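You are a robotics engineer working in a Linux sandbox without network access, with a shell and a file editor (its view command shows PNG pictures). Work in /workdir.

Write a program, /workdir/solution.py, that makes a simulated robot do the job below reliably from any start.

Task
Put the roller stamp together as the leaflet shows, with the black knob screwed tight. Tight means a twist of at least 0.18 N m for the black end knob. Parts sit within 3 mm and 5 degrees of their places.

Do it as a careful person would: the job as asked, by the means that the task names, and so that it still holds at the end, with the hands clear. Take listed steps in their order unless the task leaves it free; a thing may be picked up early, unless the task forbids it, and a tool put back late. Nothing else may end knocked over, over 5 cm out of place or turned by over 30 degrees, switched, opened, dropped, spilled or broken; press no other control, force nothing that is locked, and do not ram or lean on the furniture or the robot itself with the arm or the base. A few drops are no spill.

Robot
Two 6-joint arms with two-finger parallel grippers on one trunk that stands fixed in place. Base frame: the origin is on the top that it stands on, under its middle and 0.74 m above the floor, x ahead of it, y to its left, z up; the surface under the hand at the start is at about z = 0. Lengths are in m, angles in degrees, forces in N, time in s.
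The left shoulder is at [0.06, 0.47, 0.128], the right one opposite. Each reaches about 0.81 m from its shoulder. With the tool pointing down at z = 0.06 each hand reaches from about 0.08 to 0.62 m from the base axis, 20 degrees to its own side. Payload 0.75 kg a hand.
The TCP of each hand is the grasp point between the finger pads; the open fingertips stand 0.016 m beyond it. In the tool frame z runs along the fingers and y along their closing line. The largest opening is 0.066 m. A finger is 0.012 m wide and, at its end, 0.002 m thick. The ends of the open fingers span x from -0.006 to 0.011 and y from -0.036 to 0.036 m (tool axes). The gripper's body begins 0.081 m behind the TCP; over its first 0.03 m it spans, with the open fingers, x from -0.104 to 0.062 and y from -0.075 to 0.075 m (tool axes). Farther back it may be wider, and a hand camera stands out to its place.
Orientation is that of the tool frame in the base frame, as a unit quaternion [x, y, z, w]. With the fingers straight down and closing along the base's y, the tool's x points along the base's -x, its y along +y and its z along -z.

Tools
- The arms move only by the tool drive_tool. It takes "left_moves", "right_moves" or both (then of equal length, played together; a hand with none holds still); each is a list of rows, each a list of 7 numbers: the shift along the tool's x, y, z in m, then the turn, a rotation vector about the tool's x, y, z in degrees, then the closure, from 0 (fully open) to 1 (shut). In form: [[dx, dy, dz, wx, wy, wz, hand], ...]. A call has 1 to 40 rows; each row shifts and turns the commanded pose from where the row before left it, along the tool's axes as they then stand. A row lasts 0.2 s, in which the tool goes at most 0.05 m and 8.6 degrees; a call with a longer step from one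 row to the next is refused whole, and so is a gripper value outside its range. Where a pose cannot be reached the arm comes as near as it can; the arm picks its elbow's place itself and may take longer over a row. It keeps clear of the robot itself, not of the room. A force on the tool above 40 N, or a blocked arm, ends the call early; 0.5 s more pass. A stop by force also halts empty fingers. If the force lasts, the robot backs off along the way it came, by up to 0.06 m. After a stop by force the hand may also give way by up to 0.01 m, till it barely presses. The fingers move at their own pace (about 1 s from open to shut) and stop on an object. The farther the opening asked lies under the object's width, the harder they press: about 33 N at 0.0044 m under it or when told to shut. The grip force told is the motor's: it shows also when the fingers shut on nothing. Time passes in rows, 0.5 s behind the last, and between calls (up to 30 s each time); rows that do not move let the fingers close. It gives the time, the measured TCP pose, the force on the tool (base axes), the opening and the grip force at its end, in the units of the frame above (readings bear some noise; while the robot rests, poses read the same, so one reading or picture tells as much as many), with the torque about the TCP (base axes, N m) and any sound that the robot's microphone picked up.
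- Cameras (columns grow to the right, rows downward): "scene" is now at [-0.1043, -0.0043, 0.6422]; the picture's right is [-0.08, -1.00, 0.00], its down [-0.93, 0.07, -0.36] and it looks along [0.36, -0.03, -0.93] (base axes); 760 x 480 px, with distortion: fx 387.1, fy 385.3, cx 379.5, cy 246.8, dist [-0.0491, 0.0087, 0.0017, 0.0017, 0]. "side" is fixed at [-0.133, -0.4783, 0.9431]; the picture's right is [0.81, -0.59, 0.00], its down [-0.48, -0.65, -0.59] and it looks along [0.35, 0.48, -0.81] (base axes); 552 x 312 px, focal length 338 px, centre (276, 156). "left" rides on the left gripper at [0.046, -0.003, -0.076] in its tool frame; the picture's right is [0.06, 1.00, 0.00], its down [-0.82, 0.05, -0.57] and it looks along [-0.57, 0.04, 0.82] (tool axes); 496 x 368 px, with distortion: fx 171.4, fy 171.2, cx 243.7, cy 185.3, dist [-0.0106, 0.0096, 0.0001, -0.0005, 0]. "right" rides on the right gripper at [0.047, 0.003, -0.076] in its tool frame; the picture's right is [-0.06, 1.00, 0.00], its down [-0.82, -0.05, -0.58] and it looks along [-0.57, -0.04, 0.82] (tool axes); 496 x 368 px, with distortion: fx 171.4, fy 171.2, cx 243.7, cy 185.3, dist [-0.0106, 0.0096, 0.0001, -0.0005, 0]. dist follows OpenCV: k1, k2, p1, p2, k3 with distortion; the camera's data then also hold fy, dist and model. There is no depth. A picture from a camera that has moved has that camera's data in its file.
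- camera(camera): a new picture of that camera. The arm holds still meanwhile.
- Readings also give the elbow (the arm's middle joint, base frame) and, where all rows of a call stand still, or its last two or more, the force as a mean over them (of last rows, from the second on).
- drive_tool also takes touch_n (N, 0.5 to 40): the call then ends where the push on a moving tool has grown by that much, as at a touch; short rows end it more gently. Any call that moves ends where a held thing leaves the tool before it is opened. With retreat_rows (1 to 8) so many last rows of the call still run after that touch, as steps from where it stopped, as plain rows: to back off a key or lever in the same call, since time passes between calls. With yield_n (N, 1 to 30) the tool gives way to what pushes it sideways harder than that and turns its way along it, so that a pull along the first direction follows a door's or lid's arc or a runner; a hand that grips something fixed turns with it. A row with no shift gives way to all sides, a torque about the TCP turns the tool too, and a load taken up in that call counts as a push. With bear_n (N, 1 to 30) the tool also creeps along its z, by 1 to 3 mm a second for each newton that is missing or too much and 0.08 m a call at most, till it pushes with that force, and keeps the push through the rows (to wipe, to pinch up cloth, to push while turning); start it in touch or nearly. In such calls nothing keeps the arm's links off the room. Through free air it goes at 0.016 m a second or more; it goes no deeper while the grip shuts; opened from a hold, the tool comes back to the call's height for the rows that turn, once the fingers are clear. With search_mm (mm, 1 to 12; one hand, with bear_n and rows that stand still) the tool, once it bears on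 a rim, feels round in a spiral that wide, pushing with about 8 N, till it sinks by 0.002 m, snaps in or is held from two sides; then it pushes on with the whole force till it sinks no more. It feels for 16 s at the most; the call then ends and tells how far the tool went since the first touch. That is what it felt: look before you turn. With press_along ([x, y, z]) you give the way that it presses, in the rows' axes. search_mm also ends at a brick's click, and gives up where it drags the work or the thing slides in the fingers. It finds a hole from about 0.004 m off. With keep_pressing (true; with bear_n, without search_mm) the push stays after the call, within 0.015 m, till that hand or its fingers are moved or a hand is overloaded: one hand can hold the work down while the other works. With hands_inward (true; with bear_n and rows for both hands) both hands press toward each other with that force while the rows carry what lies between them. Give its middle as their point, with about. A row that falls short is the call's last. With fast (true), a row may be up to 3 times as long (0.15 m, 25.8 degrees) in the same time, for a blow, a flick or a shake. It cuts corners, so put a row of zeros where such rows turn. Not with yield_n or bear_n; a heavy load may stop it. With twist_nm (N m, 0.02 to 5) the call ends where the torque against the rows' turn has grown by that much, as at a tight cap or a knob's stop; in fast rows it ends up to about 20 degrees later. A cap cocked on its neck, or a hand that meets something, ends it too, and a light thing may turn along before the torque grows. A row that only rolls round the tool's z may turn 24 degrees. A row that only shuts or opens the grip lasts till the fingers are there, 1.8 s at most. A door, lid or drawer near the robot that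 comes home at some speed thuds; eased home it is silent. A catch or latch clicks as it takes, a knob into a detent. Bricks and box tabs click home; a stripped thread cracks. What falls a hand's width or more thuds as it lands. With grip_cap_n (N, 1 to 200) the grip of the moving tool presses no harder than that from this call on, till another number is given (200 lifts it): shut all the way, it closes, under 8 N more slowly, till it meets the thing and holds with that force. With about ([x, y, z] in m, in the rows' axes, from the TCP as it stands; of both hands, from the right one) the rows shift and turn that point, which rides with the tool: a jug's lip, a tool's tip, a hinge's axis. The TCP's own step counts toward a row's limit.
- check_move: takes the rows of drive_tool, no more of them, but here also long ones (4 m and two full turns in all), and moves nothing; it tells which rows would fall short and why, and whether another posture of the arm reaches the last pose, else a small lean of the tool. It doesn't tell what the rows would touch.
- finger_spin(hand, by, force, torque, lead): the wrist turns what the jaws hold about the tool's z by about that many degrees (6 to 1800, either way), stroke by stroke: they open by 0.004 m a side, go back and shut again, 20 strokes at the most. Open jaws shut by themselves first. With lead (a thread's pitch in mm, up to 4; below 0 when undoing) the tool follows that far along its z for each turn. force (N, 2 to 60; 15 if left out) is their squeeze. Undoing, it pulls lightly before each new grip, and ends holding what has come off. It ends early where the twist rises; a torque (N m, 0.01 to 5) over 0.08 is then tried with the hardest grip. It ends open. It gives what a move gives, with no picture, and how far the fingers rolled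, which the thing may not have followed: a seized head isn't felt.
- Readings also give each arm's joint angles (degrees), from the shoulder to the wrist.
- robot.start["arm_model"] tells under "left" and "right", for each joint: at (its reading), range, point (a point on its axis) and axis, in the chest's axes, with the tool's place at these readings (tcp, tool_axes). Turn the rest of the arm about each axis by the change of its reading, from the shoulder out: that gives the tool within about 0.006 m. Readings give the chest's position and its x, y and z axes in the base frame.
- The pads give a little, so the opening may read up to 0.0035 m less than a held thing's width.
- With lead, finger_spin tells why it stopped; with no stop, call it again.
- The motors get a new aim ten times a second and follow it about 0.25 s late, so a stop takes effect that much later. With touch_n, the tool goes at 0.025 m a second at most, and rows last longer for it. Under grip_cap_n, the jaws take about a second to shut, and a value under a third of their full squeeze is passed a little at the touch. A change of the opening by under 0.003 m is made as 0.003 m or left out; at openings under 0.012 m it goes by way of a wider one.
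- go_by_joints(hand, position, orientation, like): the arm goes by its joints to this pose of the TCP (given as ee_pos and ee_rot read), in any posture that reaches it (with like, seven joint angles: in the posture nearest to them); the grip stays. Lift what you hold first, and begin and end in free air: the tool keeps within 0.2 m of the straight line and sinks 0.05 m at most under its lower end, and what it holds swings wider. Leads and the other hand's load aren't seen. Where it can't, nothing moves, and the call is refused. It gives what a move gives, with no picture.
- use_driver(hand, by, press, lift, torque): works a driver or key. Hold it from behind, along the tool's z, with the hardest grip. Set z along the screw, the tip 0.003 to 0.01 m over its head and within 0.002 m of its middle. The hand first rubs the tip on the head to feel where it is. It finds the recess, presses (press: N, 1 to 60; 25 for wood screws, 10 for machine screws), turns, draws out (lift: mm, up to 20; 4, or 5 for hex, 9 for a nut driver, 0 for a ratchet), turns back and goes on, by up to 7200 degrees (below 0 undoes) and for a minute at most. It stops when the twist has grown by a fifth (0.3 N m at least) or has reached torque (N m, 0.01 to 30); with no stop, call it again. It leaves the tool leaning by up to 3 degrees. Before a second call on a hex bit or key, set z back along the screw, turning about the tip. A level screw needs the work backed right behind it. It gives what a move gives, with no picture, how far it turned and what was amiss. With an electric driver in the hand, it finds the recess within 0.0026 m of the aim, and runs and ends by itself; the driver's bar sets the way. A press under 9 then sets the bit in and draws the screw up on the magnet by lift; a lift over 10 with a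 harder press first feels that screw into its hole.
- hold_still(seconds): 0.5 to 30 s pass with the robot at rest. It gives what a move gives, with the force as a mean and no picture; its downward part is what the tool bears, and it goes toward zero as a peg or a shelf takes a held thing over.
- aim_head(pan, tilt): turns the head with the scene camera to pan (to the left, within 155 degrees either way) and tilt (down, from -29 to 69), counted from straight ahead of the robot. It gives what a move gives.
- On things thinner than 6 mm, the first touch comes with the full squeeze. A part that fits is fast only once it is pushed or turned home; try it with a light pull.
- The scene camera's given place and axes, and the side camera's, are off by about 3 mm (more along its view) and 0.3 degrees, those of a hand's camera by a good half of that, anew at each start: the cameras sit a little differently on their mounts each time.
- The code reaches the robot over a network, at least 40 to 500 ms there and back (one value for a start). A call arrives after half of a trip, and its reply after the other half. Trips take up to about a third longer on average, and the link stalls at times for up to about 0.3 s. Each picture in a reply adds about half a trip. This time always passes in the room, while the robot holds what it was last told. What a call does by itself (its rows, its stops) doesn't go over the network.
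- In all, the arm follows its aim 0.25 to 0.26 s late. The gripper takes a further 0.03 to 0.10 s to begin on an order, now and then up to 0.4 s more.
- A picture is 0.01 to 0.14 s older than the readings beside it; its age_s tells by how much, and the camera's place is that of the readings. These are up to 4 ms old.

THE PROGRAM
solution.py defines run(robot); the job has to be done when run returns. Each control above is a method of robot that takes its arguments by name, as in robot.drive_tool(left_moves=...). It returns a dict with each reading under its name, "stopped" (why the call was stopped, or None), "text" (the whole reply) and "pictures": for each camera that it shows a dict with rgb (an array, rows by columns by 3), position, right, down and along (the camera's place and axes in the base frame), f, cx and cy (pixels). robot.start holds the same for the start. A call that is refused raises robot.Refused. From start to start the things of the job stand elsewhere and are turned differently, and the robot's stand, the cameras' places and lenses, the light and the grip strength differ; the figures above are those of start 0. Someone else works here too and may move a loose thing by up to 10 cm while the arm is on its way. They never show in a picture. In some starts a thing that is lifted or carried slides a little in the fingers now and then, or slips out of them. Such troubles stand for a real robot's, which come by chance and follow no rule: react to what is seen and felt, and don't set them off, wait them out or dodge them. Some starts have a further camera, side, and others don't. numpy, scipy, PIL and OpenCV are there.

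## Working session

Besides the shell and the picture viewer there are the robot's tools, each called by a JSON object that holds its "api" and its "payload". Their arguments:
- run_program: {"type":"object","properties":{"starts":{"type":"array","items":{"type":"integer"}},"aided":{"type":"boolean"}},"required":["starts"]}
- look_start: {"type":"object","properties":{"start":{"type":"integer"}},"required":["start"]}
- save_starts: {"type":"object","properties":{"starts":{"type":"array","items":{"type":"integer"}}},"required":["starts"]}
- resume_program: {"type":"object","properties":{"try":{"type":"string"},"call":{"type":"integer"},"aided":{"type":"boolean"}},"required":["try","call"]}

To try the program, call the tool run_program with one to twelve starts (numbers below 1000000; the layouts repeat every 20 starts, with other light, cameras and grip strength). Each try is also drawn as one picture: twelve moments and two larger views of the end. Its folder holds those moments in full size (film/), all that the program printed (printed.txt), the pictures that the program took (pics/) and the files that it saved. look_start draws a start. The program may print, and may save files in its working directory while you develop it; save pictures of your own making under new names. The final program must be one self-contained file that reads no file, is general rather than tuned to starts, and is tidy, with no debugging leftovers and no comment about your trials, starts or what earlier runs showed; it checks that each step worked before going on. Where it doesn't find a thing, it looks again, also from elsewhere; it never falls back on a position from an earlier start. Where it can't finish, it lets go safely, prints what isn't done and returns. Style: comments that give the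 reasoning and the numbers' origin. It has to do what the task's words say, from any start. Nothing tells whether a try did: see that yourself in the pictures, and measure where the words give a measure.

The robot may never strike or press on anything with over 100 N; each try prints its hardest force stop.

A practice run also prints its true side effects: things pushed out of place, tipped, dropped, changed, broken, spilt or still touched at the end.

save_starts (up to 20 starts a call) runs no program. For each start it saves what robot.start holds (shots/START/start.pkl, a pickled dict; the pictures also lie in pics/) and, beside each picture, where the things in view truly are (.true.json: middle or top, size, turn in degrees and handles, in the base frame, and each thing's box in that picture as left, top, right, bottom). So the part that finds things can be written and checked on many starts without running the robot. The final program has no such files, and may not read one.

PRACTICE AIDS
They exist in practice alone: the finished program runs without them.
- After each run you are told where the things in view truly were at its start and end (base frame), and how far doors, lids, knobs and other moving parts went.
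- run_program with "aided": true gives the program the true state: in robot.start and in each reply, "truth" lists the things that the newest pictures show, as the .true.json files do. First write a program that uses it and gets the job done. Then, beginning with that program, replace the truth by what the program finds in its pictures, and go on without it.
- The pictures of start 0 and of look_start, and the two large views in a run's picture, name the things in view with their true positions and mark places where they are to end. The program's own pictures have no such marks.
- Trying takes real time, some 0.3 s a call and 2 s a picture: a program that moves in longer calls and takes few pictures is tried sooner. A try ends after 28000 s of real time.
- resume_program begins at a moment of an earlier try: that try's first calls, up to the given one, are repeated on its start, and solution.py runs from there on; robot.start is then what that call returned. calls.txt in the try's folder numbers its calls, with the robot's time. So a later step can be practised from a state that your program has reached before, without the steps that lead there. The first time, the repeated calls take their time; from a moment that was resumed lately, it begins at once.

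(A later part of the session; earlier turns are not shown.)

```bash
cd /workdir; cat src/d_*.py
```

```text
# ---------------------------------------------------------------- the things (sizes in mm, measured in pictures)

# The body's frame: origin on the table under the axle, x from the block toward the axle.
BLOCK = Prism(-112.3, -34.0, 18.2, (8.3, 4.7), 0, 56.8, bevel=1.0, pitch=2.0)
TONGUE = Prism(-60, 18, 18, (2, 17), 0, 4, pitch=3.0)
AXLE = cylinder(5.5, 4, 57)
STUD = cylinder(3, 57, 72)
PIN = cylinder(2.2, 57, 63.7, x=-57.0)
STACK = cylinder(24, 4, 57)             # the room that the wheels take up

BOARD = Prism(-90, 90, 90, (0.01, 0.01), 0, 9, pitch=10.0)
FELT_SQUARE = Prism(-86, 86, 86, (0.01, 0.01), 0, 9, pitch=5.0)
BOARD_SHAPE = Shape(lambda eye: FELT_SQUARE.edges(eye, TOP), FELT)
RIB = Prism(32, 77, 4, (0.01, 0.01), 9, 17, pitch=4.0)      # one board has two, 32 mm to either side of its middle

# What the hands have to keep off, with a margin.
TABLE = Prism(-1000, 1000, 1000, (1, 1), -100, 0, pitch=500)
POST = cylinder(65, 0, 700)
ARM_BASE = cylinder(110, 0, 200)
LEAFLET = Prism(-20, 200, 230, (1, 1), -100, 330, pitch=50)
LEAFLET_LEAN = 26 * DEG
# The other hand, in its tool frame: fingers, rail, camera with bracket, and wrist.
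HAND = [Prism(-20, 20, 45, (1, 1), -81, 16, pitch=50), Prism(-22, 22, 75, (1, 1), -111, -81, pitch=50),
        Prism(-120, 62, 38, (1, 1), -125, -72, pitch=50), cylinder(57, -300, -111)]


def clearances(points, obstacles):
    """For sets of points, the least distance of each set from each obstacle (a solid and its pose)."""
    return np.stack([solid.distance(apply(inv(placed), points)).min(-1) for solid, placed in obstacles], -1)


class Thing(Shape):
    """A loose thing. Its frame's z is its axis and solids give its bulk.

    The fingers close along its y on a width, at the point waist, with their ends past it by one of the
    reaches: the first if there is room, since a deep grip leaves most for the thing to slide.
    """

    def __init__(self, name, outline, material, solids, width, reaches, waist=(0, 0, 0), is_round=True):
        super().__init__(outline, material)
        self.name, self.solids, self.is_round = name, solids, is_round
        self.width, self.reaches, self.waist = width * MM, np.array(reaches) * MM, np.array(waist) * MM
        self.corners = np.vstack([solid.corners for solid in solids])
        self.half_height = self.corners[:, 2].max()
        self.reversible = len(solids) == 1
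        self.pose, self.was_held = None, False
        self.seat = None                # where it belongs in the body's frame
        self.gates = []                 # the ends of the shafts that it has to pass on the way there: (z, x)


def either_face(outline):
    """Extends an outline of a top face to a thing that looks the same from below."""
    def mirrored(eye):
        mirror = np.array([1, 1, 1 if eye[2] > 0 else -1])
        return tuple(column * mirror for column in outline(eye * mirror))
    return mirrored


def make_body():
    def outline(eye):
        return joined(clear_of(BLOCK.edges(eye, ("far", "flanks")), eye, TONGUE), hollow(PIN.edges(eye, ("far",))))
    return Thing("body", outline, RED, [BLOCK, TONGUE, AXLE, STUD], 36.4, (10, 7, 4), (-62, 0, 44), is_round=False)


def make_ring(name, material, radius, thickness, edges):
    rim, bore = (cylinder(r, -thickness / 2, thickness / 2) for r in (radius, 6.2))
    outline = either_face(lambda eye: joined(rim.edges(eye, edges), hollow(bore.edges(eye, TOP))))
    return Thing(name, outline, material, [rim], 2 * radius, thickness / 2 - np.array([1.2, 2.2, 3.5]))


def make_wheel(colour, material):
    """Only its top face counts: the stamps stand out over the lower rim."""
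    return make_ring(colour + " wheel", material, 22.9, 12, TOP)


def make_spacer(which):
    return make_ring(which + " spacer", WHITE, 14.1, 8, TOP + ("foot",))


def make_plate():
    slab = Prism(-44, 44, 15.9, (1, 1), -2.5, 2.5, bevel=0.8)
    holes = [cylinder(3.6, -2.5, 2.1, x) for x in (-28.7, 28.7)]
    outline = either_face(lambda eye: joined(slab.edges(eye, ("far",)), *(hollow(hole.edges(eye, TOP)) for hole in holes)))
    return Thing("side plate", outline, RED, [slab], 31.8, (5, 3.5, 2, 1, 0.3), is_round=False)


def make_knob():
    disc, hub, bore = cylinder(12.9, -2.2, 8), cylinder(7.4, -8, -2.2), cylinder(3.0, -8, 8)
    mouth = either_face(lambda eye: hollow(bore.edges(eye, TOP)))

    def outline(eye):
        return joined(clear_of(disc.edges(eye, SILHOUETTE), eye, hub), clear_of(hub.edges(eye, SILHOUETTE), eye, disc), mouth(eye))
    return Thing("knob", outline, GLOSSY_BLACK, [disc, hub], 25.8, (7.5, 5.2, 3), (0, 0, 2.9))


# ---------------------------------------------------------------- finding things from above

CELL = 1.5 * MM
GRID = np.stack(np.meshgrid(np.arange(-0.06, 0.62, CELL), np.arange(-0.62, 0.62, CELL), [0.0], indexing="ij"), -1)[:, :, 0]


def cells(points):
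    """(column, row) in the grid under these points."""
    return (np.asarray(points)[..., 1::-1] - GRID[0, 0, 1::-1]) / CELL


def around(place, radius):
    return norm(GRID[..., :2] - place[:2], axis=-1) < radius


def from_above(view, height):
    """The picture laid onto the grid at that height, and where it has anything to show."""
    pixels = view.pixels(GRID + Z * height)
    return view.colours(pixels), view.shows(pixels)


def stencil(outline_points):
    """A kernel that takes the mean over a convex outline round the origin."""
    size = int(np.abs(outline_points[:, :2]).max() / CELL) + 8
    hull = cv2.convexHull(np.round((outline_points[:, 1::-1] / CELL + size) * 16).astype(np.int32))
    return cv2.fillConvexPoly(np.zeros((2 * size + 1,) * 2, np.float32), hull, 1.0, shift=4)


def blob_score(likeness, mask, border=0.5):
    """How fully the material fills the mask at each place, less a share of how much of it lies just outside."""
    outside = cv2.dilate(mask, np.ones((11, 11))) - cv2.dilate(mask, np.ones((5, 5)))
    return cv2.filter2D(likeness.astype(np.float32), -1, mask / mask.sum() - border * outside / outside.sum())


def peaks(score, least, count, apart):
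    """The best places of a score map, as (row, column)."""
    score, found = score.copy(), []
    while len(found) < count and score.max() > least:
        row, column = np.unravel_index(np.argmax(score), score.shape)
        found.append((row, column))
        cv2.circle(score, (int(column), int(row)), int(apart / CELL), 0, -1)
    return found


def find_boards(view):
    """The two felt-covered boards, the left one first."""
    rgb, seen = from_above(view, BOARD.top)
    felt = (cv2.blur(FELT(cv2.blur(rgb, (3, 3))) * (rgb.max(-1) > 0.25) * seen, (3, 3)) > 0.5).astype(np.uint8)
    _, labels, stats, _ = cv2.connectedComponentsWithStats(felt)
    boards = []
    for label in 1 + np.argsort(-stats[1:, cv2.CC_STAT_AREA])[:4]:
        centre, size, angle = cv2.minAreaRect((GRID[labels == label][:, :2] / MM).astype(np.float32))
        if 150 < min(size) and max(size) < 200:
            guess = upright(np.r_[centre, 0] * MM, wrapped(4 * angle * DEG) / 4)
            boards.append(Fit([view], BOARD_SHAPE, guess, [10 * MM, 10 * MM, 0.1 * MM, 1e-3, 1e-3, 5 * DEG], (5, 3, 2, 1.5)).pose)
    return sorted(boards[:2], key=lambda board: -board[1, 3])


def find_ribs(view, boards):
    """The board that has the ribs and their two poses on it: the side of a board that shows most bare wood there."""
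    crest = np.linspace(36 * MM, 73 * MM, 20)[:, None] * X + RIB.top * Z
    sides = [(index, [upright((0, 0, 0), quarter * 90 * DEG) @ shift(Y * y * MM) for y in (32, -32)])
             for index in range(len(boards)) for quarter in range(4)]
    return max(sides, key=lambda side: WOOD(view.colours(view.pixels([apply(boards[side[0]] @ rib, crest) for rib in side[1]]))).sum())


def find_leaflet(view):
    """The middle of the leaflet's foot, with x pointing under the leaflet.

    Its bottom row has a red drawing larger than any real part; the foot is the long edge from shadow
    to white a few centimetres in front of that.
    """
    rgb, seen = from_above(view, 0.0)
    _, _, stats, centres = cv2.connectedComponentsWithStats(((RED(rgb) > 0.5) & seen & (GRID[..., 0] > 0.28)).astype(np.uint8))
    wide = [i for i in range(1, len(stats)) if stats[i, cv2.CC_STAT_WIDTH] * CELL > 0.14 and stats[i, cv2.CC_STAT_AREA] * CELL ** 2 > 0.006]
    if not wide:
        return None
    drawing = GRID[tuple(np.round(centres[wide[0]][::-1]).astype(int))]
    rise = np.clip(ndimage.gaussian_filter(rgb.min(-1), 1.5, order=(1, 0)), -0.02, 0.02)
    feet = [upright(drawing, yaw * DEG) @ shift([-ahead, 0.1, 0])
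            for yaw in np.arange(-15, 15.1, 1.0) for ahead in np.arange(0.05, 0.10, CELL)]
    line = np.linspace(-0.19, 0.19, 100)[:, None] * Y
    return max(feet, key=lambda foot: ndimage.map_coordinates(rise, cells(apply(foot, line)).T[::-1], order=1).sum())


def find_body(view, body, fitted, ground):
    """The upright body's pose: its silhouette is tried on the red patches, turned every way.

    Once wheels hide the tongue, it is their colours that tell the front from the back.
    """
    height = 30 * MM
    rgb, seen = from_above(view, height)
    red, wheels = RED(rgb) * seen * ground, np.max([material(rgb) for material in (TEAL, YELLOW, PINK)], axis=0) * seen
    pieces = [(BLOCK.corners, 1.0), (TONGUE.corners, 1.0)]
    pieces += [(apply(part.seat, part.corners), 1.0 if part.material is RED else 2.0) for part in fitted]
    best, found = 0.55, None
    for row, column in peaks(cv2.GaussianBlur(red.astype(np.float32), (0, 0), 12), 0.3, 2, 50 * MM):
        window = np.s_[max(row - 90, 0):row + 90, max(column - 90, 0):column + 90]
        for yaw in np.arange(0, 360, 6) * DEG:
            trial = upright(GRID[row, column], yaw) @ shift(X * 60 * MM)
            mask = np.zeros((201, 201), np.float32)
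            for corners, label in sorted(pieces, key=lambda piece: -norm(apply(trial, piece[0].mean(0)) - view.eye)):
                rays = apply(trial, corners) - view.eye
                shadow = view.eye + rays * (height - view.eye[2]) / rays[:, 2:]
                hull = cv2.convexHull(np.round((cells(shadow) - [column, row] + 100) * 16).astype(np.int32))
                cv2.fillConvexPoly(mask, hull, label, shift=4)
            score = blob_score(red[window], np.float32(mask == 1))
            if (mask == 2).any():
                score += 0.4 * blob_score(wheels[window], np.float32(mask == 2), 0)
            if score.max() > best:
                at = np.unravel_index(np.argmax(score), score.shape)
                best, found = score.max(), shift(GRID[window][at] - GRID[row, column]) @ trial
    say("   find body", round(float(best), 2), None if found is None else (found[:2, 3] / MM, heading(found[:3, 0]) / DEG))  # dev
    if found is None:
        return None
    return Fit([view], body, found, [4 * MM, 4 * MM, 0.1 * MM, 1e-3, 1e-3, 4 * DEG], (3, 2, 1.5)).pose


def find_part(view, part, ground):
    """Places on that ground where the part seems to lie, the likeliest first."""
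    height = 17 * MM
    rgb, seen = from_above(view, height)
    rim, yaws = part.solids[0].corners, np.zeros(1) if part.is_round else np.arange(0, 180, 7.5) * DEG
    if part.material is WHITE:
        # A white ring hardly stands out from the table, but its dark hole with white all round does.
        pale = rgb.min(-1) * GREY(rgb)
        ring = [np.roll(pale, np.round(10 * MM / CELL * np.array([np.cos(a), np.sin(a)])).astype(int), (0, 1))
                for a in np.arange(12) * 30 * DEG]
        scores = [2 * (np.sort(ring, axis=0)[1:6].mean(0) - cv2.blur(rgb.max(-1), (3, 3))) + 0.25]
    else:
        likeness = part.material(rgb) * seen
        scores = [blob_score(likeness, stencil(0.9 * rim @ turn(Z * yaw).T), 0.8) for yaw in yaws]
    best = np.max(scores, axis=0) * seen * ground
    found = peaks(best, 0.4, 3, 0.9 * np.ptp(rim[:, 0]))
    say("   find", part.name, [(round(float(best[at]), 2), (GRID[at][:2] / MM).round().tolist()) for at in found])  # dev
    return [upright(GRID[at] + Z * (height - part.half_height / 2), yaws[np.argmax([score[at] for score in scores])]) for at in found]


def measure(views, part, guess, supports):
    """The best fit of a part that lies near the guess: flat, tilted over an edge, on its side or upside down.

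    From above, the knob looks much the same either way up, so a fit also has to rest on one of the supports.
    """
    def merit(fit):
        hover = abs(clearances(apply(fit.pose, part.corners), supports).min())
        return fit.score - 0.08 * ramp(hover, 2 * MM, 6 * MM)

    tilts = [(0, 1), (25, 6), (55, 6), (90, 8), (180, 1)] if part.is_round else [(0, 1), (18, 6)]
    yaw = turn(Z * heading(guess[:3, 0]))
    starts = [guess[:3, :3]] + [turn(turn(Z * way) @ X * tilt * DEG) @ yaw
                                for tilt, count in tilts for way in np.arange(count) * 2 * np.pi / count]
    spread = [8 * MM] * 3 + [25 * DEG] * 3
    fit = max((Fit(views, part, pose(start, apply(guess, part.waist)) @ shift(-part.waist), spread) for start in starts), key=merit)
    if part.reversible and fit.pose[2, 2] < 0:
        fit.pose = fit.pose @ pose(turn(X * np.pi))
    if part.is_round:
        # With the frame's y level, a grip across it takes a tilted part at equal heights.
        axis = fit.pose[:3, 2]
        fit.pose[:3, :3] = turn(Z * heading(axis)) @ turn(Y * angle_between(axis, Z))
    return fit
```

```bash
cd /workdir; sed -n 1,440p src/e_*.py
```

```text
# ---------------------------------------------------------------- the job

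TRAVEL_HEIGHT = 0.115           # of the TCP: a part in the fingers then clears the stud by 2 cm
RUN_UP = 28 * MM                # from where the fingers come straight in: the thickest part, and some room
SURE = 0.25                     # share of an outline that has to show as edges for a fit to count
STEEPEST = 50 * DEG             # lean of the hand at which its camera comes down to the height of its fingertips
TIGHT = 0.18                    # N m, from the task
PITCH = 1 * MM                  # of the stud's M6 thread
STROKE = 120 * DEG              # a roll of the wrist that keeps the camera's bracket away from the other hand
CIRCLE = np.arange(0, 360, 15) * DEG


def spread_out(poses, points):
    """The points as they lie at each of the poses."""
    poses = np.asarray(poses)
    return points @ poses[:, :3, :3].transpose(0, 2, 1) + poses[:, None, :3, 3]


def crowding(room, scale, overlap=0.0):
    """A cost for each candidate that rises steeply as it comes near to obstacles; infinite beyond that overlap."""
    return np.where(room.min(-1) > -overlap, np.exp(-np.maximum(room, -overlap) / scale).sum(-1), np.inf)


def tilt_of(tool):
    return angle_between(tool[:3, 2], -Z)


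def slant_of(grip):
    """How far a held part's axis is from the fingers' direction."""
    return angle_between(grip[:3, 2], -Z)


class Job:
    def __init__(self, robot):
        self.robot = robot
        self.left, self.right = self.arms = Arm(robot, "left"), Arm(robot, "right")
        self.body, self.plate, self.knob = make_body(), make_plate(), make_knob()
        # The leaflet's order, from the bottom up.
        rings = [make_wheel("teal", TEAL), make_spacer("first"), make_wheel("yellow", YELLOW), make_spacer("second"),
                 make_wheel("pink", PINK)]
        height = TONGUE.top
        for ring in rings:
            ring.seat = shift(Z * (height + ring.half_height))
            ring.gates = [(STUD.top, 0.0), (AXLE.top, 0.0)]
            height += 2 * ring.half_height
        self.plate.seat = shift([-28.6 * MM, 0, AXLE.top + self.plate.half_height])
        self.knob.seat = shift(Z * (AXLE.top + 2 * self.plate.half_height + self.knob.half_height))
        self.plate.gates = [(STUD.top, 0.0), (PIN.top, PIN.middle[0])]
        self.loose, self.fitted = rings + [self.plate, self.knob], []
        self.laid_aside = []
        self.setbacks, self.chance = 0, np.random.default_rng(0)        # mishaps since the last part went on
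        self.twist = 0.0                # that the knob has been seen to take
        self.boards = self.ribs = self.leaflet = None

    # ------------------------------------------------------------ getting about

    def other(self, arm):
        return self.arms[1 - self.arms.index(arm)]

    def supports(self, arm):
        """What parts can lie on, as pairs of a solid and its pose."""
        found = [(TABLE, np.eye(4))]
        if self.ribs is not None:
            found += [(BOARD, board) for board in arm.boards] + [(RIB, arm.boards[self.ribs[0]] @ rib) for rib in self.ribs[1]]
        return found

    def obstacles(self, arm, without=()):
        """Everything known, as pairs of a solid and its pose."""
        found = self.supports(arm) + [(POST, np.eye(4))] + [(ARM_BASE, shift(each.base)) for each in self.arms]
        if self.leaflet is not None:
            found.append((LEAFLET, self.leaflet @ pose(turn(Y * LEAFLET_LEAN))))
        found += [(solid, self.other(arm).pose) for solid in HAND]
        without = (*without, arm.load)
        placed = [(thing, thing.pose) for thing in [self.body] + self.loose if thing.pose is not None]
        placed += [(part, self.body.pose @ part.seat) for part in self.fitted if self.body not in without]
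        return found + [(solid, where) for thing, where in placed if thing not in without for solid in thing.solids]

    @staticmethod
    def bulk(arm):
        """Points all over the hand and what it holds, in the tool frame."""
        points = hand_points(arm.width)
        return points if arm.load is None else np.vstack([points, apply(arm.grip, arm.load.corners[::3])])

    def room_along(self, arm, joints, waypoints, points, obstacles):
        """The points' least clearance from each obstacle on a way through the waypoints; -1 if there is no such way."""
        stations = [joints]
        for waypoint in waypoints:
            leg = arm.path(stations[-1], waypoint, 15 * MM)
            if leg is None:
                return -1.0
            stations += leg
        return clearances(spread_out([arm.true_pose(joints)[0] for joints in stations[1:]], points), obstacles).min(0)

    def routes(self, arm, goal):
        """Ways to the goal, the short ones first: up, across and down, if need be by a place where the hand can turn."""
        start = arm.pose
        if norm(start[:2, 3] - goal[:2, 3]) < 0.06:
            yield [goal]
        places = [np.array([x, y * np.sign(arm.base[1])]) for x in (0.2, 0.23, 0.28) for y in (-0.06, 0.04, 0.14, 0.24)]
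        places.sort(key=lambda place: norm(place - start[:2, 3]) + norm(place - goal[:2, 3]))
        # The body stays low if it can, so that it would land on its foot if it slipped.
        for height in (start[2, 3] if arm.load is self.body else TRAVEL_HEIGHT) + np.array([0, 0.02, 0.05, 0.08]):
            up, over = (shift(Z * max(height - end[2, 3], 0)) @ end for end in (start, goal))
            yield [up, over, goal]
            for place in places:
                yield [up, pose(start[:3, :3], [*place, height]), pose(goal[:3, :3], [*place, height]), over, goal]

    def travel(self, arm, goal, within=2 * MM):
        points, obstacles = self.bulk(arm), self.obstacles(arm)
        # The ends are given, so a way can't be expected to have more room than they do.
        ends = clearances(spread_out([arm.pose, goal], points), obstacles).min(0)
        wanted = np.minimum(12 * MM, np.minimum(ends / 2, ends - 2 * MM))
        for route in self.routes(arm, goal):
            if np.all(self.room_along(arm, arm.joints, route, points, obstacles) > wanted):
                for waypoint, following in zip(route, route[1:]):
                    if norm(gap(waypoint, following)) > MM and norm(gap(arm.pose, waypoint)) > 3 * MM:
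                        arm.go(waypoint, 8 * MM, stride=45 * MM)
                return arm.go(goal, within)
        raise Trouble(f"the {arm.side} hand has no free way to {np.round(goal[:3, 3], 3)}")

    def park(self, arm):
        """Ahead of its own shoulder, where the arm hides nothing and is out of the other's way."""
        goal = pose(pointing_down(np.pi), arm.base + [0.3, 0, 0.22])
        if norm(gap(arm.pose, goal)[:3]) > 30 * MM:
            self.travel(arm, goal, 10 * MM)

    def choose(self, arm, tools, costs, turning=0.05, onward=None):
        """The index of the cheapest tool pose that the arm can reach, with a small price on the wrist's turning.

        onward may give for each pose a second one that the arm has to get to from there.
        """
        best, lowest = None, np.inf
        # Once things keep going wrong, the costs are shaken a little, so that the same choice isn't made again.
        costs = costs + self.chance.uniform(0, 0.2 * np.clip(self.setbacks - 1, 0, 4), len(costs))
        for index in np.argsort(costs)[:300]:
            if costs[index] >= lowest:
                break
            # The margin is for what later measurements change.
            stations = [arm.solve(shift(Z * rise) @ each[index], margin=7 * DEG)
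                        for each in ([tools, onward] if onward else [tools]) for rise in (0.05, 0.0)]
            if all(joints is not None for joints in stations):
                cost = costs[index] + turning * np.abs(np.diff([arm.joints] + stations[1::2], axis=0))[:, 3:].sum()
                if cost < lowest:
                    best, lowest = index, cost
        if best is None:
            raise Blocked(f"the {arm.side} hand finds no room near {np.round(tools[0][:3, 3], 3)}")
        return best

    def look(self, arm):
        return arm.look() if arm.load is None else self.measure_grip(arm)

    def look_at(self, arm, target, distance, earlier=(), sides=CIRCLE):
        """A hand camera's picture of the target, from a direction some 35 degrees off those of the earlier views."""
        # The free part of the picture is ahead of the fingers: round 10 degrees off the tool's axis, or 0 with a load.
        sight = turn(Y * (-10 * DEG if arm.load is None else 0)) @ Z
        tools = [pose(pointing_down(side, lean * DEG), target) @ shift(-distance * sight - [0.046, 0, -0.076])
                 for side in sides for lean in (0, -15, 20)]
        costs = crowding(clearances(spread_out(tools, self.bulk(arm)), self.obstacles(arm)) - 8 * MM, 8 * MM)
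        for i, tool in enumerate(tools):
            apart = min([angle_between(tool[:3, :3] @ sight, target - view.eye) for view in earlier], default=np.pi)
            costs[i] += 0.5 * tilt_of(tool) + 3 * max(35 * DEG - apart, 0)
        self.travel(arm, tools[self.choose(arm, tools, costs, 0.1)], 5 * MM)
        return self.look(arm)

    # ------------------------------------------------------------ finding things

    def overviews(self):
        """Pictures of the head's camera with the arms parked: straight ahead first, then turned a little."""
        for arm in self.arms:
            self.park(arm)
        for pan, tilt in ((0, 66), (15, 60), (-15, 60)):
            self.robot.aim_head(pan=pan, tilt=tilt)
            reply = self.robot.camera(camera="scene")
            note_truth(reply)  # dev
            yield View(reply["pictures"]["scene"])

    def ground(self):
        """Where loose things can lie: on or near the boards or between them, but not in the robot or the leaflet."""
        middle = shift((self.boards[0][:3, 3] + self.boards[1][:3, 3]) / 2)
        ground = np.any([BOARD.distance(apply(inv(place), GRID)) < 0.15 for place in (*self.boards, middle)], axis=0)
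        ground &= ~around(np.zeros(3), 0.06) & ~around(self.left.base, 0.11) & ~around(self.right.base, 0.11)
        behind, aside, _ = np.moveaxis(apply(inv(self.leaflet), GRID), -1, 0)
        return ground & ((behind < -10 * MM) | (np.abs(aside) > 0.22 + 0.25 * behind))

    def hide_body(self, view):
        for solid in (BLOCK, TONGUE, STUD, STACK if self.fitted else AXLE):
            view.paint(view.covered, apply(self.body.pose, solid.corners), 2)
        return view

    def is_over_seat(self, part, within):
        return part.pose is not None and norm(gap(self.body.pose @ part.seat, part.pose)[:2]) < within

    def is_on(self, part):
        """Whether a part's pose is that of a fitted one.

        The knob only has to be on the stud. A plate that missed the pin would lie on its end, 7 degrees aslant.
        """
        if not self.is_over_seat(part, 7 * MM):
            return False
        lift, slant = part.pose[2, 3] - part.seat[2, 3], angle_between(part.pose[:3, 2], Z)
        return lift > -5 * MM if part is self.knob else lift < 3.5 * MM and slant < (4 if part is self.plate else 10) * DEG

    def survey(self):
        """Rough places of everything."""
        for view in self.overviews():
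            boards, leaflet = find_boards(view), find_leaflet(view)
            if len(boards) == 2 and leaflet is not None:
                self.boards = self.left.boards = self.right.boards = boards
                self.leaflet, self.ribs = leaflet, find_ribs(view, boards)
                if self.update(view):
                    return
        raise Trouble("the boards, the leaflet or the body aren't to be seen")

    def update(self, view):
        """Takes the rough places of the body and the loose parts from an overview. Tells whether it shows the body."""
        ground = self.ground()
        body = find_body(view, self.body, self.fitted, ground)
        if body is None:
            return False
        self.body.pose = body
        self.hide_body(view)
        for i, part in enumerate(self.loose):
            places = find_part(view, part, ground)[sum(other.material is part.material for other in self.loose[:i]):]
            # What was left on the body can't be told from it at this distance.
            if not self.is_over_seat(part, 20 * MM):
                part.pose = places[0] if places else None
        return True

    def calibrate(self, arm):
        """Shows the boards to the hand's camera from the postures that it will work in, and fits the arm to them."""
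        own = self.arms.index(arm)
        centre, inward = self.boards[own][:3, 3], -np.sign(arm.base[1])
        middle = np.array([0.2, 0.0, 0.0])
        # (where, camera's heading mirrored for the left arm, lean): first the own board from high above.
        tour = [(centre + Z * 0.17, 180, 0), (centre + Z * 0.17, 230, 0), (centre + Z * 0.17, 280, 0),
                (centre + Z * 0.11, 100, 0), (centre + Z * 0.11, 160, 20), (centre + Z * 0.11, 230, -20),
                (middle + Z * 0.14, 270, 0), (middle + Z * 0.14, 180, 0), (middle + Z * 0.12, 90, 0)]
        sightings = []
        for stop, (place, side, lean) in enumerate(tour):
            try:
                self.travel(arm, pose(pointing_down(inward * side * DEG, lean * DEG), place), 10 * MM)
            except Trouble as trouble:
                say("   tour", stop, trouble)  # dev
                continue
            view = arm.look()
            rough = len(sightings) < 3
            for index in [own] if rough else [0, 1]:
                spread, reaches = ((20 * MM, 4 * DEG), (25, 18, 12, 8, 5, 3, 2, 1.5)) if rough else ((5 * MM, DEG), (8, 5, 3, 2, 1.5))
                fit = Fit([view], BOARD_SHAPE, arm.boards[index], np.repeat(spread, 3), reaches)
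                if fit.score > 0.18 and fit.count > 25:
                    points, across, _, offsets, strength = match_edges(view, BOARD_SHAPE, fit.pose, 1.5)
                    good = np.flatnonzero((strength > 0.25) & (np.abs(offsets) < 0.7))[::2]
                    sightings.append((view.joints, index, apply(inv(fit.pose), points[good]), unit(across[good]) @ view.pose[:3, :3]))
                say("   board", stop, index, round(fit.score, 2), fit.count, mmdeg(gap(arm.boards[index], fit.pose)))  # dev
            if sightings:
                miss = arm.calibrate(sightings, self.boards)
        say("calibrated", arm.side, len(sightings), round(miss / DEG, 3), arm.offset / DEG, arm.sag / DEG)  # dev
        if len(sightings) < 5 or miss > 0.2 * DEG:
            raise Trouble(f"the {arm.side} hand's camera doesn't see the boards well enough")
        self.park(arm)

    def guesses(self, arm, part):
        """Places to try for a part: where it was, what the head's camera shows, the stud, what the hand's camera shows."""
        if part.pose is not None:
            yield part.pose
        ground = self.ground() & around(arm.base, 0.62)
        view = next(self.overviews())
        self.update(view)
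        yield from find_part(view, part, ground)
        if part is self.loose[0] and part.was_held:
            yield self.body.pose @ shift([part.seat[0, 3], 0, AXLE.top + 3 * MM + part.half_height])
        views = []
        for _ in range(3):
            views.append(self.hide_body(self.look_at(arm, arm.boards[self.arms.index(arm)][:3, 3], 0.22, views)))
            yield from find_part(views[-1], part, ground)[:2]

    def sight(self, arm, part, guess):
        """Two close pictures of a part near the guess and its pose in them, or None if it isn't there."""
        views = [self.look_at(arm, guess[:3, 3], 0.135)]
        places = find_part(views[0], part, around(guess[:3, 3], 25 * MM))
        fit = max((measure(views, part, place, self.supports(arm)) for place in [guess] + places[:1]), key=lambda fit: fit.score)
        show("first", views[0], part, fit)  # dev
        if fit.score > 0.8 * SURE:
            views.append(self.look_at(arm, fit.pose[:3, 3], 0.125, views))
            fit = measure(views, part, fit.pose, self.supports(arm))
            show("second", views[1], part, fit)  # dev
            if fit.score > SURE:
                return views, fit.pose

    def locate(self, arm, part):
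        """Measures the part's pose, and its neighbours', and returns the pictures.

        Where the fingers would find no room, the search goes on: it may be a look-alike, or have a twin.
        """
        crowded = []
        for guess in self.guesses(arm, part):
            if any(norm(gap(guess, place)[:2]) < 15 * MM for place in crowded):
                continue
            try:
                sighting = self.sight(arm, part, guess)
            except Trouble as trouble:
                say("   guess", trouble)  # dev
                continue
            if sighting is None:
                continue
            views, part.pose = sighting
            for other in self.loose:
                if other is not part and other.pose is not None and norm(gap(other.pose, part.pose)[:3]) < 0.1:
                    near = measure(views, other, other.pose, self.supports(arm))
                    show("neighbour", views[1], other, near)  # dev
                    if norm(gap(near.pose, part.pose)[:3]) < 5 * MM:
                        other.pose = crowded[0] if crowded else None        # the twins have changed roles
                    elif near.score > SURE:
                        other.pose = near.pose
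            with contextlib.suppress(Blocked):
                if self.is_on(part) or self.plan_grip(arm, part):
                    return views
            crowded.append(part.pose)
        part.pose = crowded[0] if crowded else None
        raise Blocked(f"the {part.name} " + ("can't be got at" if crowded else "isn't to be found"))

    # ------------------------------------------------------------ handling parts

    def plan_grip(self, arm, part, destination=None):
        """The part's pose in the tool frame and the opening for the roomiest grip, as square to the part as can be."""
        options = []
        for side in CIRCLE if part.is_round else (0, np.pi):
            for lean in np.arange(-150, 151, 7.5) * DEG:
                if tilt_of(part.pose @ pose(pointing_down(side, lean))) > STEEPEST:
                    continue
                for rank, reach in enumerate(part.reaches):
                    grip = shift([PAD, 0, TIP - reach]) @ inv(pose(pointing_down(side, lean), part.waist))
                    options.append((grip, 0.25 * rank + 2 * abs(lean) + 0.5 * (lean != 0)))
        tools = [part.pose @ inv(grip) for grip, _ in options]
        onward = None if destination is None else [destination @ inv(grip) for grip, _ in options] * 2
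        obstacles, costs, openings = self.obstacles(arm), [], part.width + np.array([13, 7]) * MM
        for opening in openings:
            # The hand needs room on its way in, too. The arm is soft enough for a fingertip to brush something.
            points = np.vstack([hand_points(opening), hand_points(opening) - Z * RUN_UP])
            costs += list(crowding(clearances(spread_out(tools, points), obstacles), 2.5 * MM, 1.5 * MM)
                          + [cost for _, cost in options])
        best = self.choose(arm, tools * 2, np.array(costs), onward=onward)
        say("   grip: cost %.2f" % costs[best], "tilt %.0f" % (tilt_of(tools[best % len(tools)]) / DEG), "open", openings[best // len(tools)], "in hand %.0f" % (angle_between(options[best % len(tools)][0][:3, 2], -Z) / DEG))  # dev
        return options[best % len(tools)][0], openings[best // len(tools)]

    def holds(self, arm, part):
        """The opening reads up to 3.5 mm under a held width."""
        return -5 * MM < arm.width - part.width < 2 * MM

    def measure_grip(self, arm):
        """Fits the held part's pose in the tool frame. Returns the picture with the part marked as covering it."""
        part, view = arm.load, arm.look()
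        own = copy.copy(view)
        own.pose = arm.mount
        shape = Shape(part.outline, part.material, in_hand=True)
        # The pads centre and square the part along their closing line; it can slide and pivot between them.
        spread = [3 * MM, 0.5 * MM, 2 * MM, 3 * DEG, 10 * DEG, 2 * DEG]
        fit = max((Fit([own], shape, arm.grip, spread, start=moved(arm.grip, np.r_[0, 0, 0, 0, pivot * DEG, 0]))
                   for pivot in (0, -20, 20)), key=lambda fit: fit.score)
        if part is self.knob:
            # Seen from the side and this close, its hub shows which way up it really is.
            flipped = Fit([own], shape, fit.pose @ shift(part.waist) @ pose(turn(Y * np.pi)) @ shift(-part.waist), spread)
            say("   flipped %.2f" % flipped.score)  # dev
            fit = flipped if flipped.score > fit.score + 0.05 else fit
        show("held", own, shape, fit, arm.grip)  # dev
        if not self.holds(arm, part) or fit.score < 0.7 * SURE:
            raise Trouble(f"the {part.name} doesn't sit in the fingers")
        arm.grip = fit.pose
        for solid in part.solids:
            view.paint(view.covered, apply(view.tool @ arm.grip, solid.corners), 3)
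        return view

    def pick(self, arm, part, views, destination=None):
        """Grips and lifts a thing that has just been measured in these views."""
        grip, opening = self.plan_grip(arm, part, destination)
        arm.set_fingers(opening)
        self.travel(arm, part.pose @ inv(grip) @ shift(Z * -RUN_UP))
        spread = [3 * MM] * 3 + ([0.3 * DEG] * 2 + [3 * DEG] if part is self.body else [5 * DEG] * 3)
        # Look again on the way in and just before closing: the part may have been moved meanwhile.
        for back in (12 * MM, 0.0, 0.0):
            views.append(arm.look())
            fit = Fit(views[-3:], part, part.pose, spread, (5, 3, 2, 1.5))
            still = Fit(views[-1:], part, fit.pose, [MM] * 3 + [2 * DEG] * 3, (2, 1.5))
            show("approach", views[-1], part, fit, part.pose, still.score)  # dev
            if still.score < 0.7 * SURE:
                raise Trouble(f"the {part.name} is no longer where it was")
            part.pose = fit.pose
            goal = part.pose @ inv(grip) @ shift(Z * -back)
            if not arm.is_at(goal, 0.8 * MM):
                arm.go(goal, 0.8 * MM, stride=8 * MM)
        arm.set_fingers(0)
        say("   closed: width %.1f force %.1f" % (arm.width / MM, arm.reply[arm.side + "_gripper_force"]))  # dev
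        if not self.holds(arm, part):
            raise Trouble(f"the fingers missed the {part.name}")
        arm.load, arm.grip, part.was_held = part, grip, True
        rise = 25 * MM
        if part is not self.body and self.is_over_seat(part, 20 * MM):
            rise = max(rise, STUD.top + 15 * MM - part.pose[2, 3])
        arm.go(shift(Z * rise) @ arm.pose, 5 * MM, stride=8 * MM)
        self.measure_grip(arm)

    def let_go(self, arm, rise=25 * MM):
        """Opens a little and draws the fingers back."""
        if arm.load is not None:
            arm.load.pose = arm.pose @ arm.grip
        if arm.closure == 1:
            arm.set_fingers(min(max(arm.width + 10 * MM, 35 * MM), OPEN))
        arm.load = None
        arm.move(arm.pose @ shift(Z * -rise), 10 * MM, free=False)

    def set_down(self, arm, where):
        """Lowers the load to that pose, and 2 mm more so that it's sure to rest there, and lets go."""
        self.travel(arm, shift(Z * 25 * MM) @ where @ inv(arm.grip), 5 * MM)
        with contextlib.suppress(Trouble):      # what sits askew beyond measuring has to be put down all the same
            self.measure_grip(arm)
        tool = pose(arm.pose[:3, :3], where[:3, 3] - arm.pose[:3, :3] @ arm.grip[:3, 3])
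        tool[2, 3] += apply(where, arm.load.corners)[:, 2].min() - apply(tool @ arm.grip, arm.load.corners)[:, 2].min()
        arm.go(shift(Z * 5 * MM) @ tool, 2 * MM, 8 * MM)
        arm.move(shift(Z * -2 * MM) @ tool, 3 * MM, free=False)
        self.let_go(arm)

    def lay_down(self, arm):
        """Lays the load on a free patch of felt: upright if the hand can lean that far, else on its side, else as it is.

        Let go within 28 degrees of upright, even the knob falls back onto its hub; it would take 39 to tip it.
        """
        part, board = arm.load, arm.boards[self.arms.index(arm)]
        slant = np.arctan2(arm.grip[0, 2], -arm.grip[2, 2])
        rests = [(quarters * np.sign(slant) * 90 * DEG + miss, 3 * quarters + 4 * abs(miss))
                 for quarters in range(3) for miss in np.arange(-28, 29, 7) * DEG]
        rests = sorted((rest for rest in rests if abs(slant - rest[0]) <= STEEPEST), key=lambda rest: rest[1])
        options = []
        for rest, cost in rests[:9]:
            for side in CIRCLE[::2]:
                turned = pose(pointing_down(side, slant - rest) @ arm.grip[:3, :3])
                height = BOARD.top - apply(turned, part.corners)[:, 2].min()
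                options += [(shift(apply(board, [x, y, 0]) + Z * height) @ turned, cost)
                            for x in np.linspace(-0.05, 0.05, 5) for y in np.linspace(-0.05, 0.05, 5)]
```

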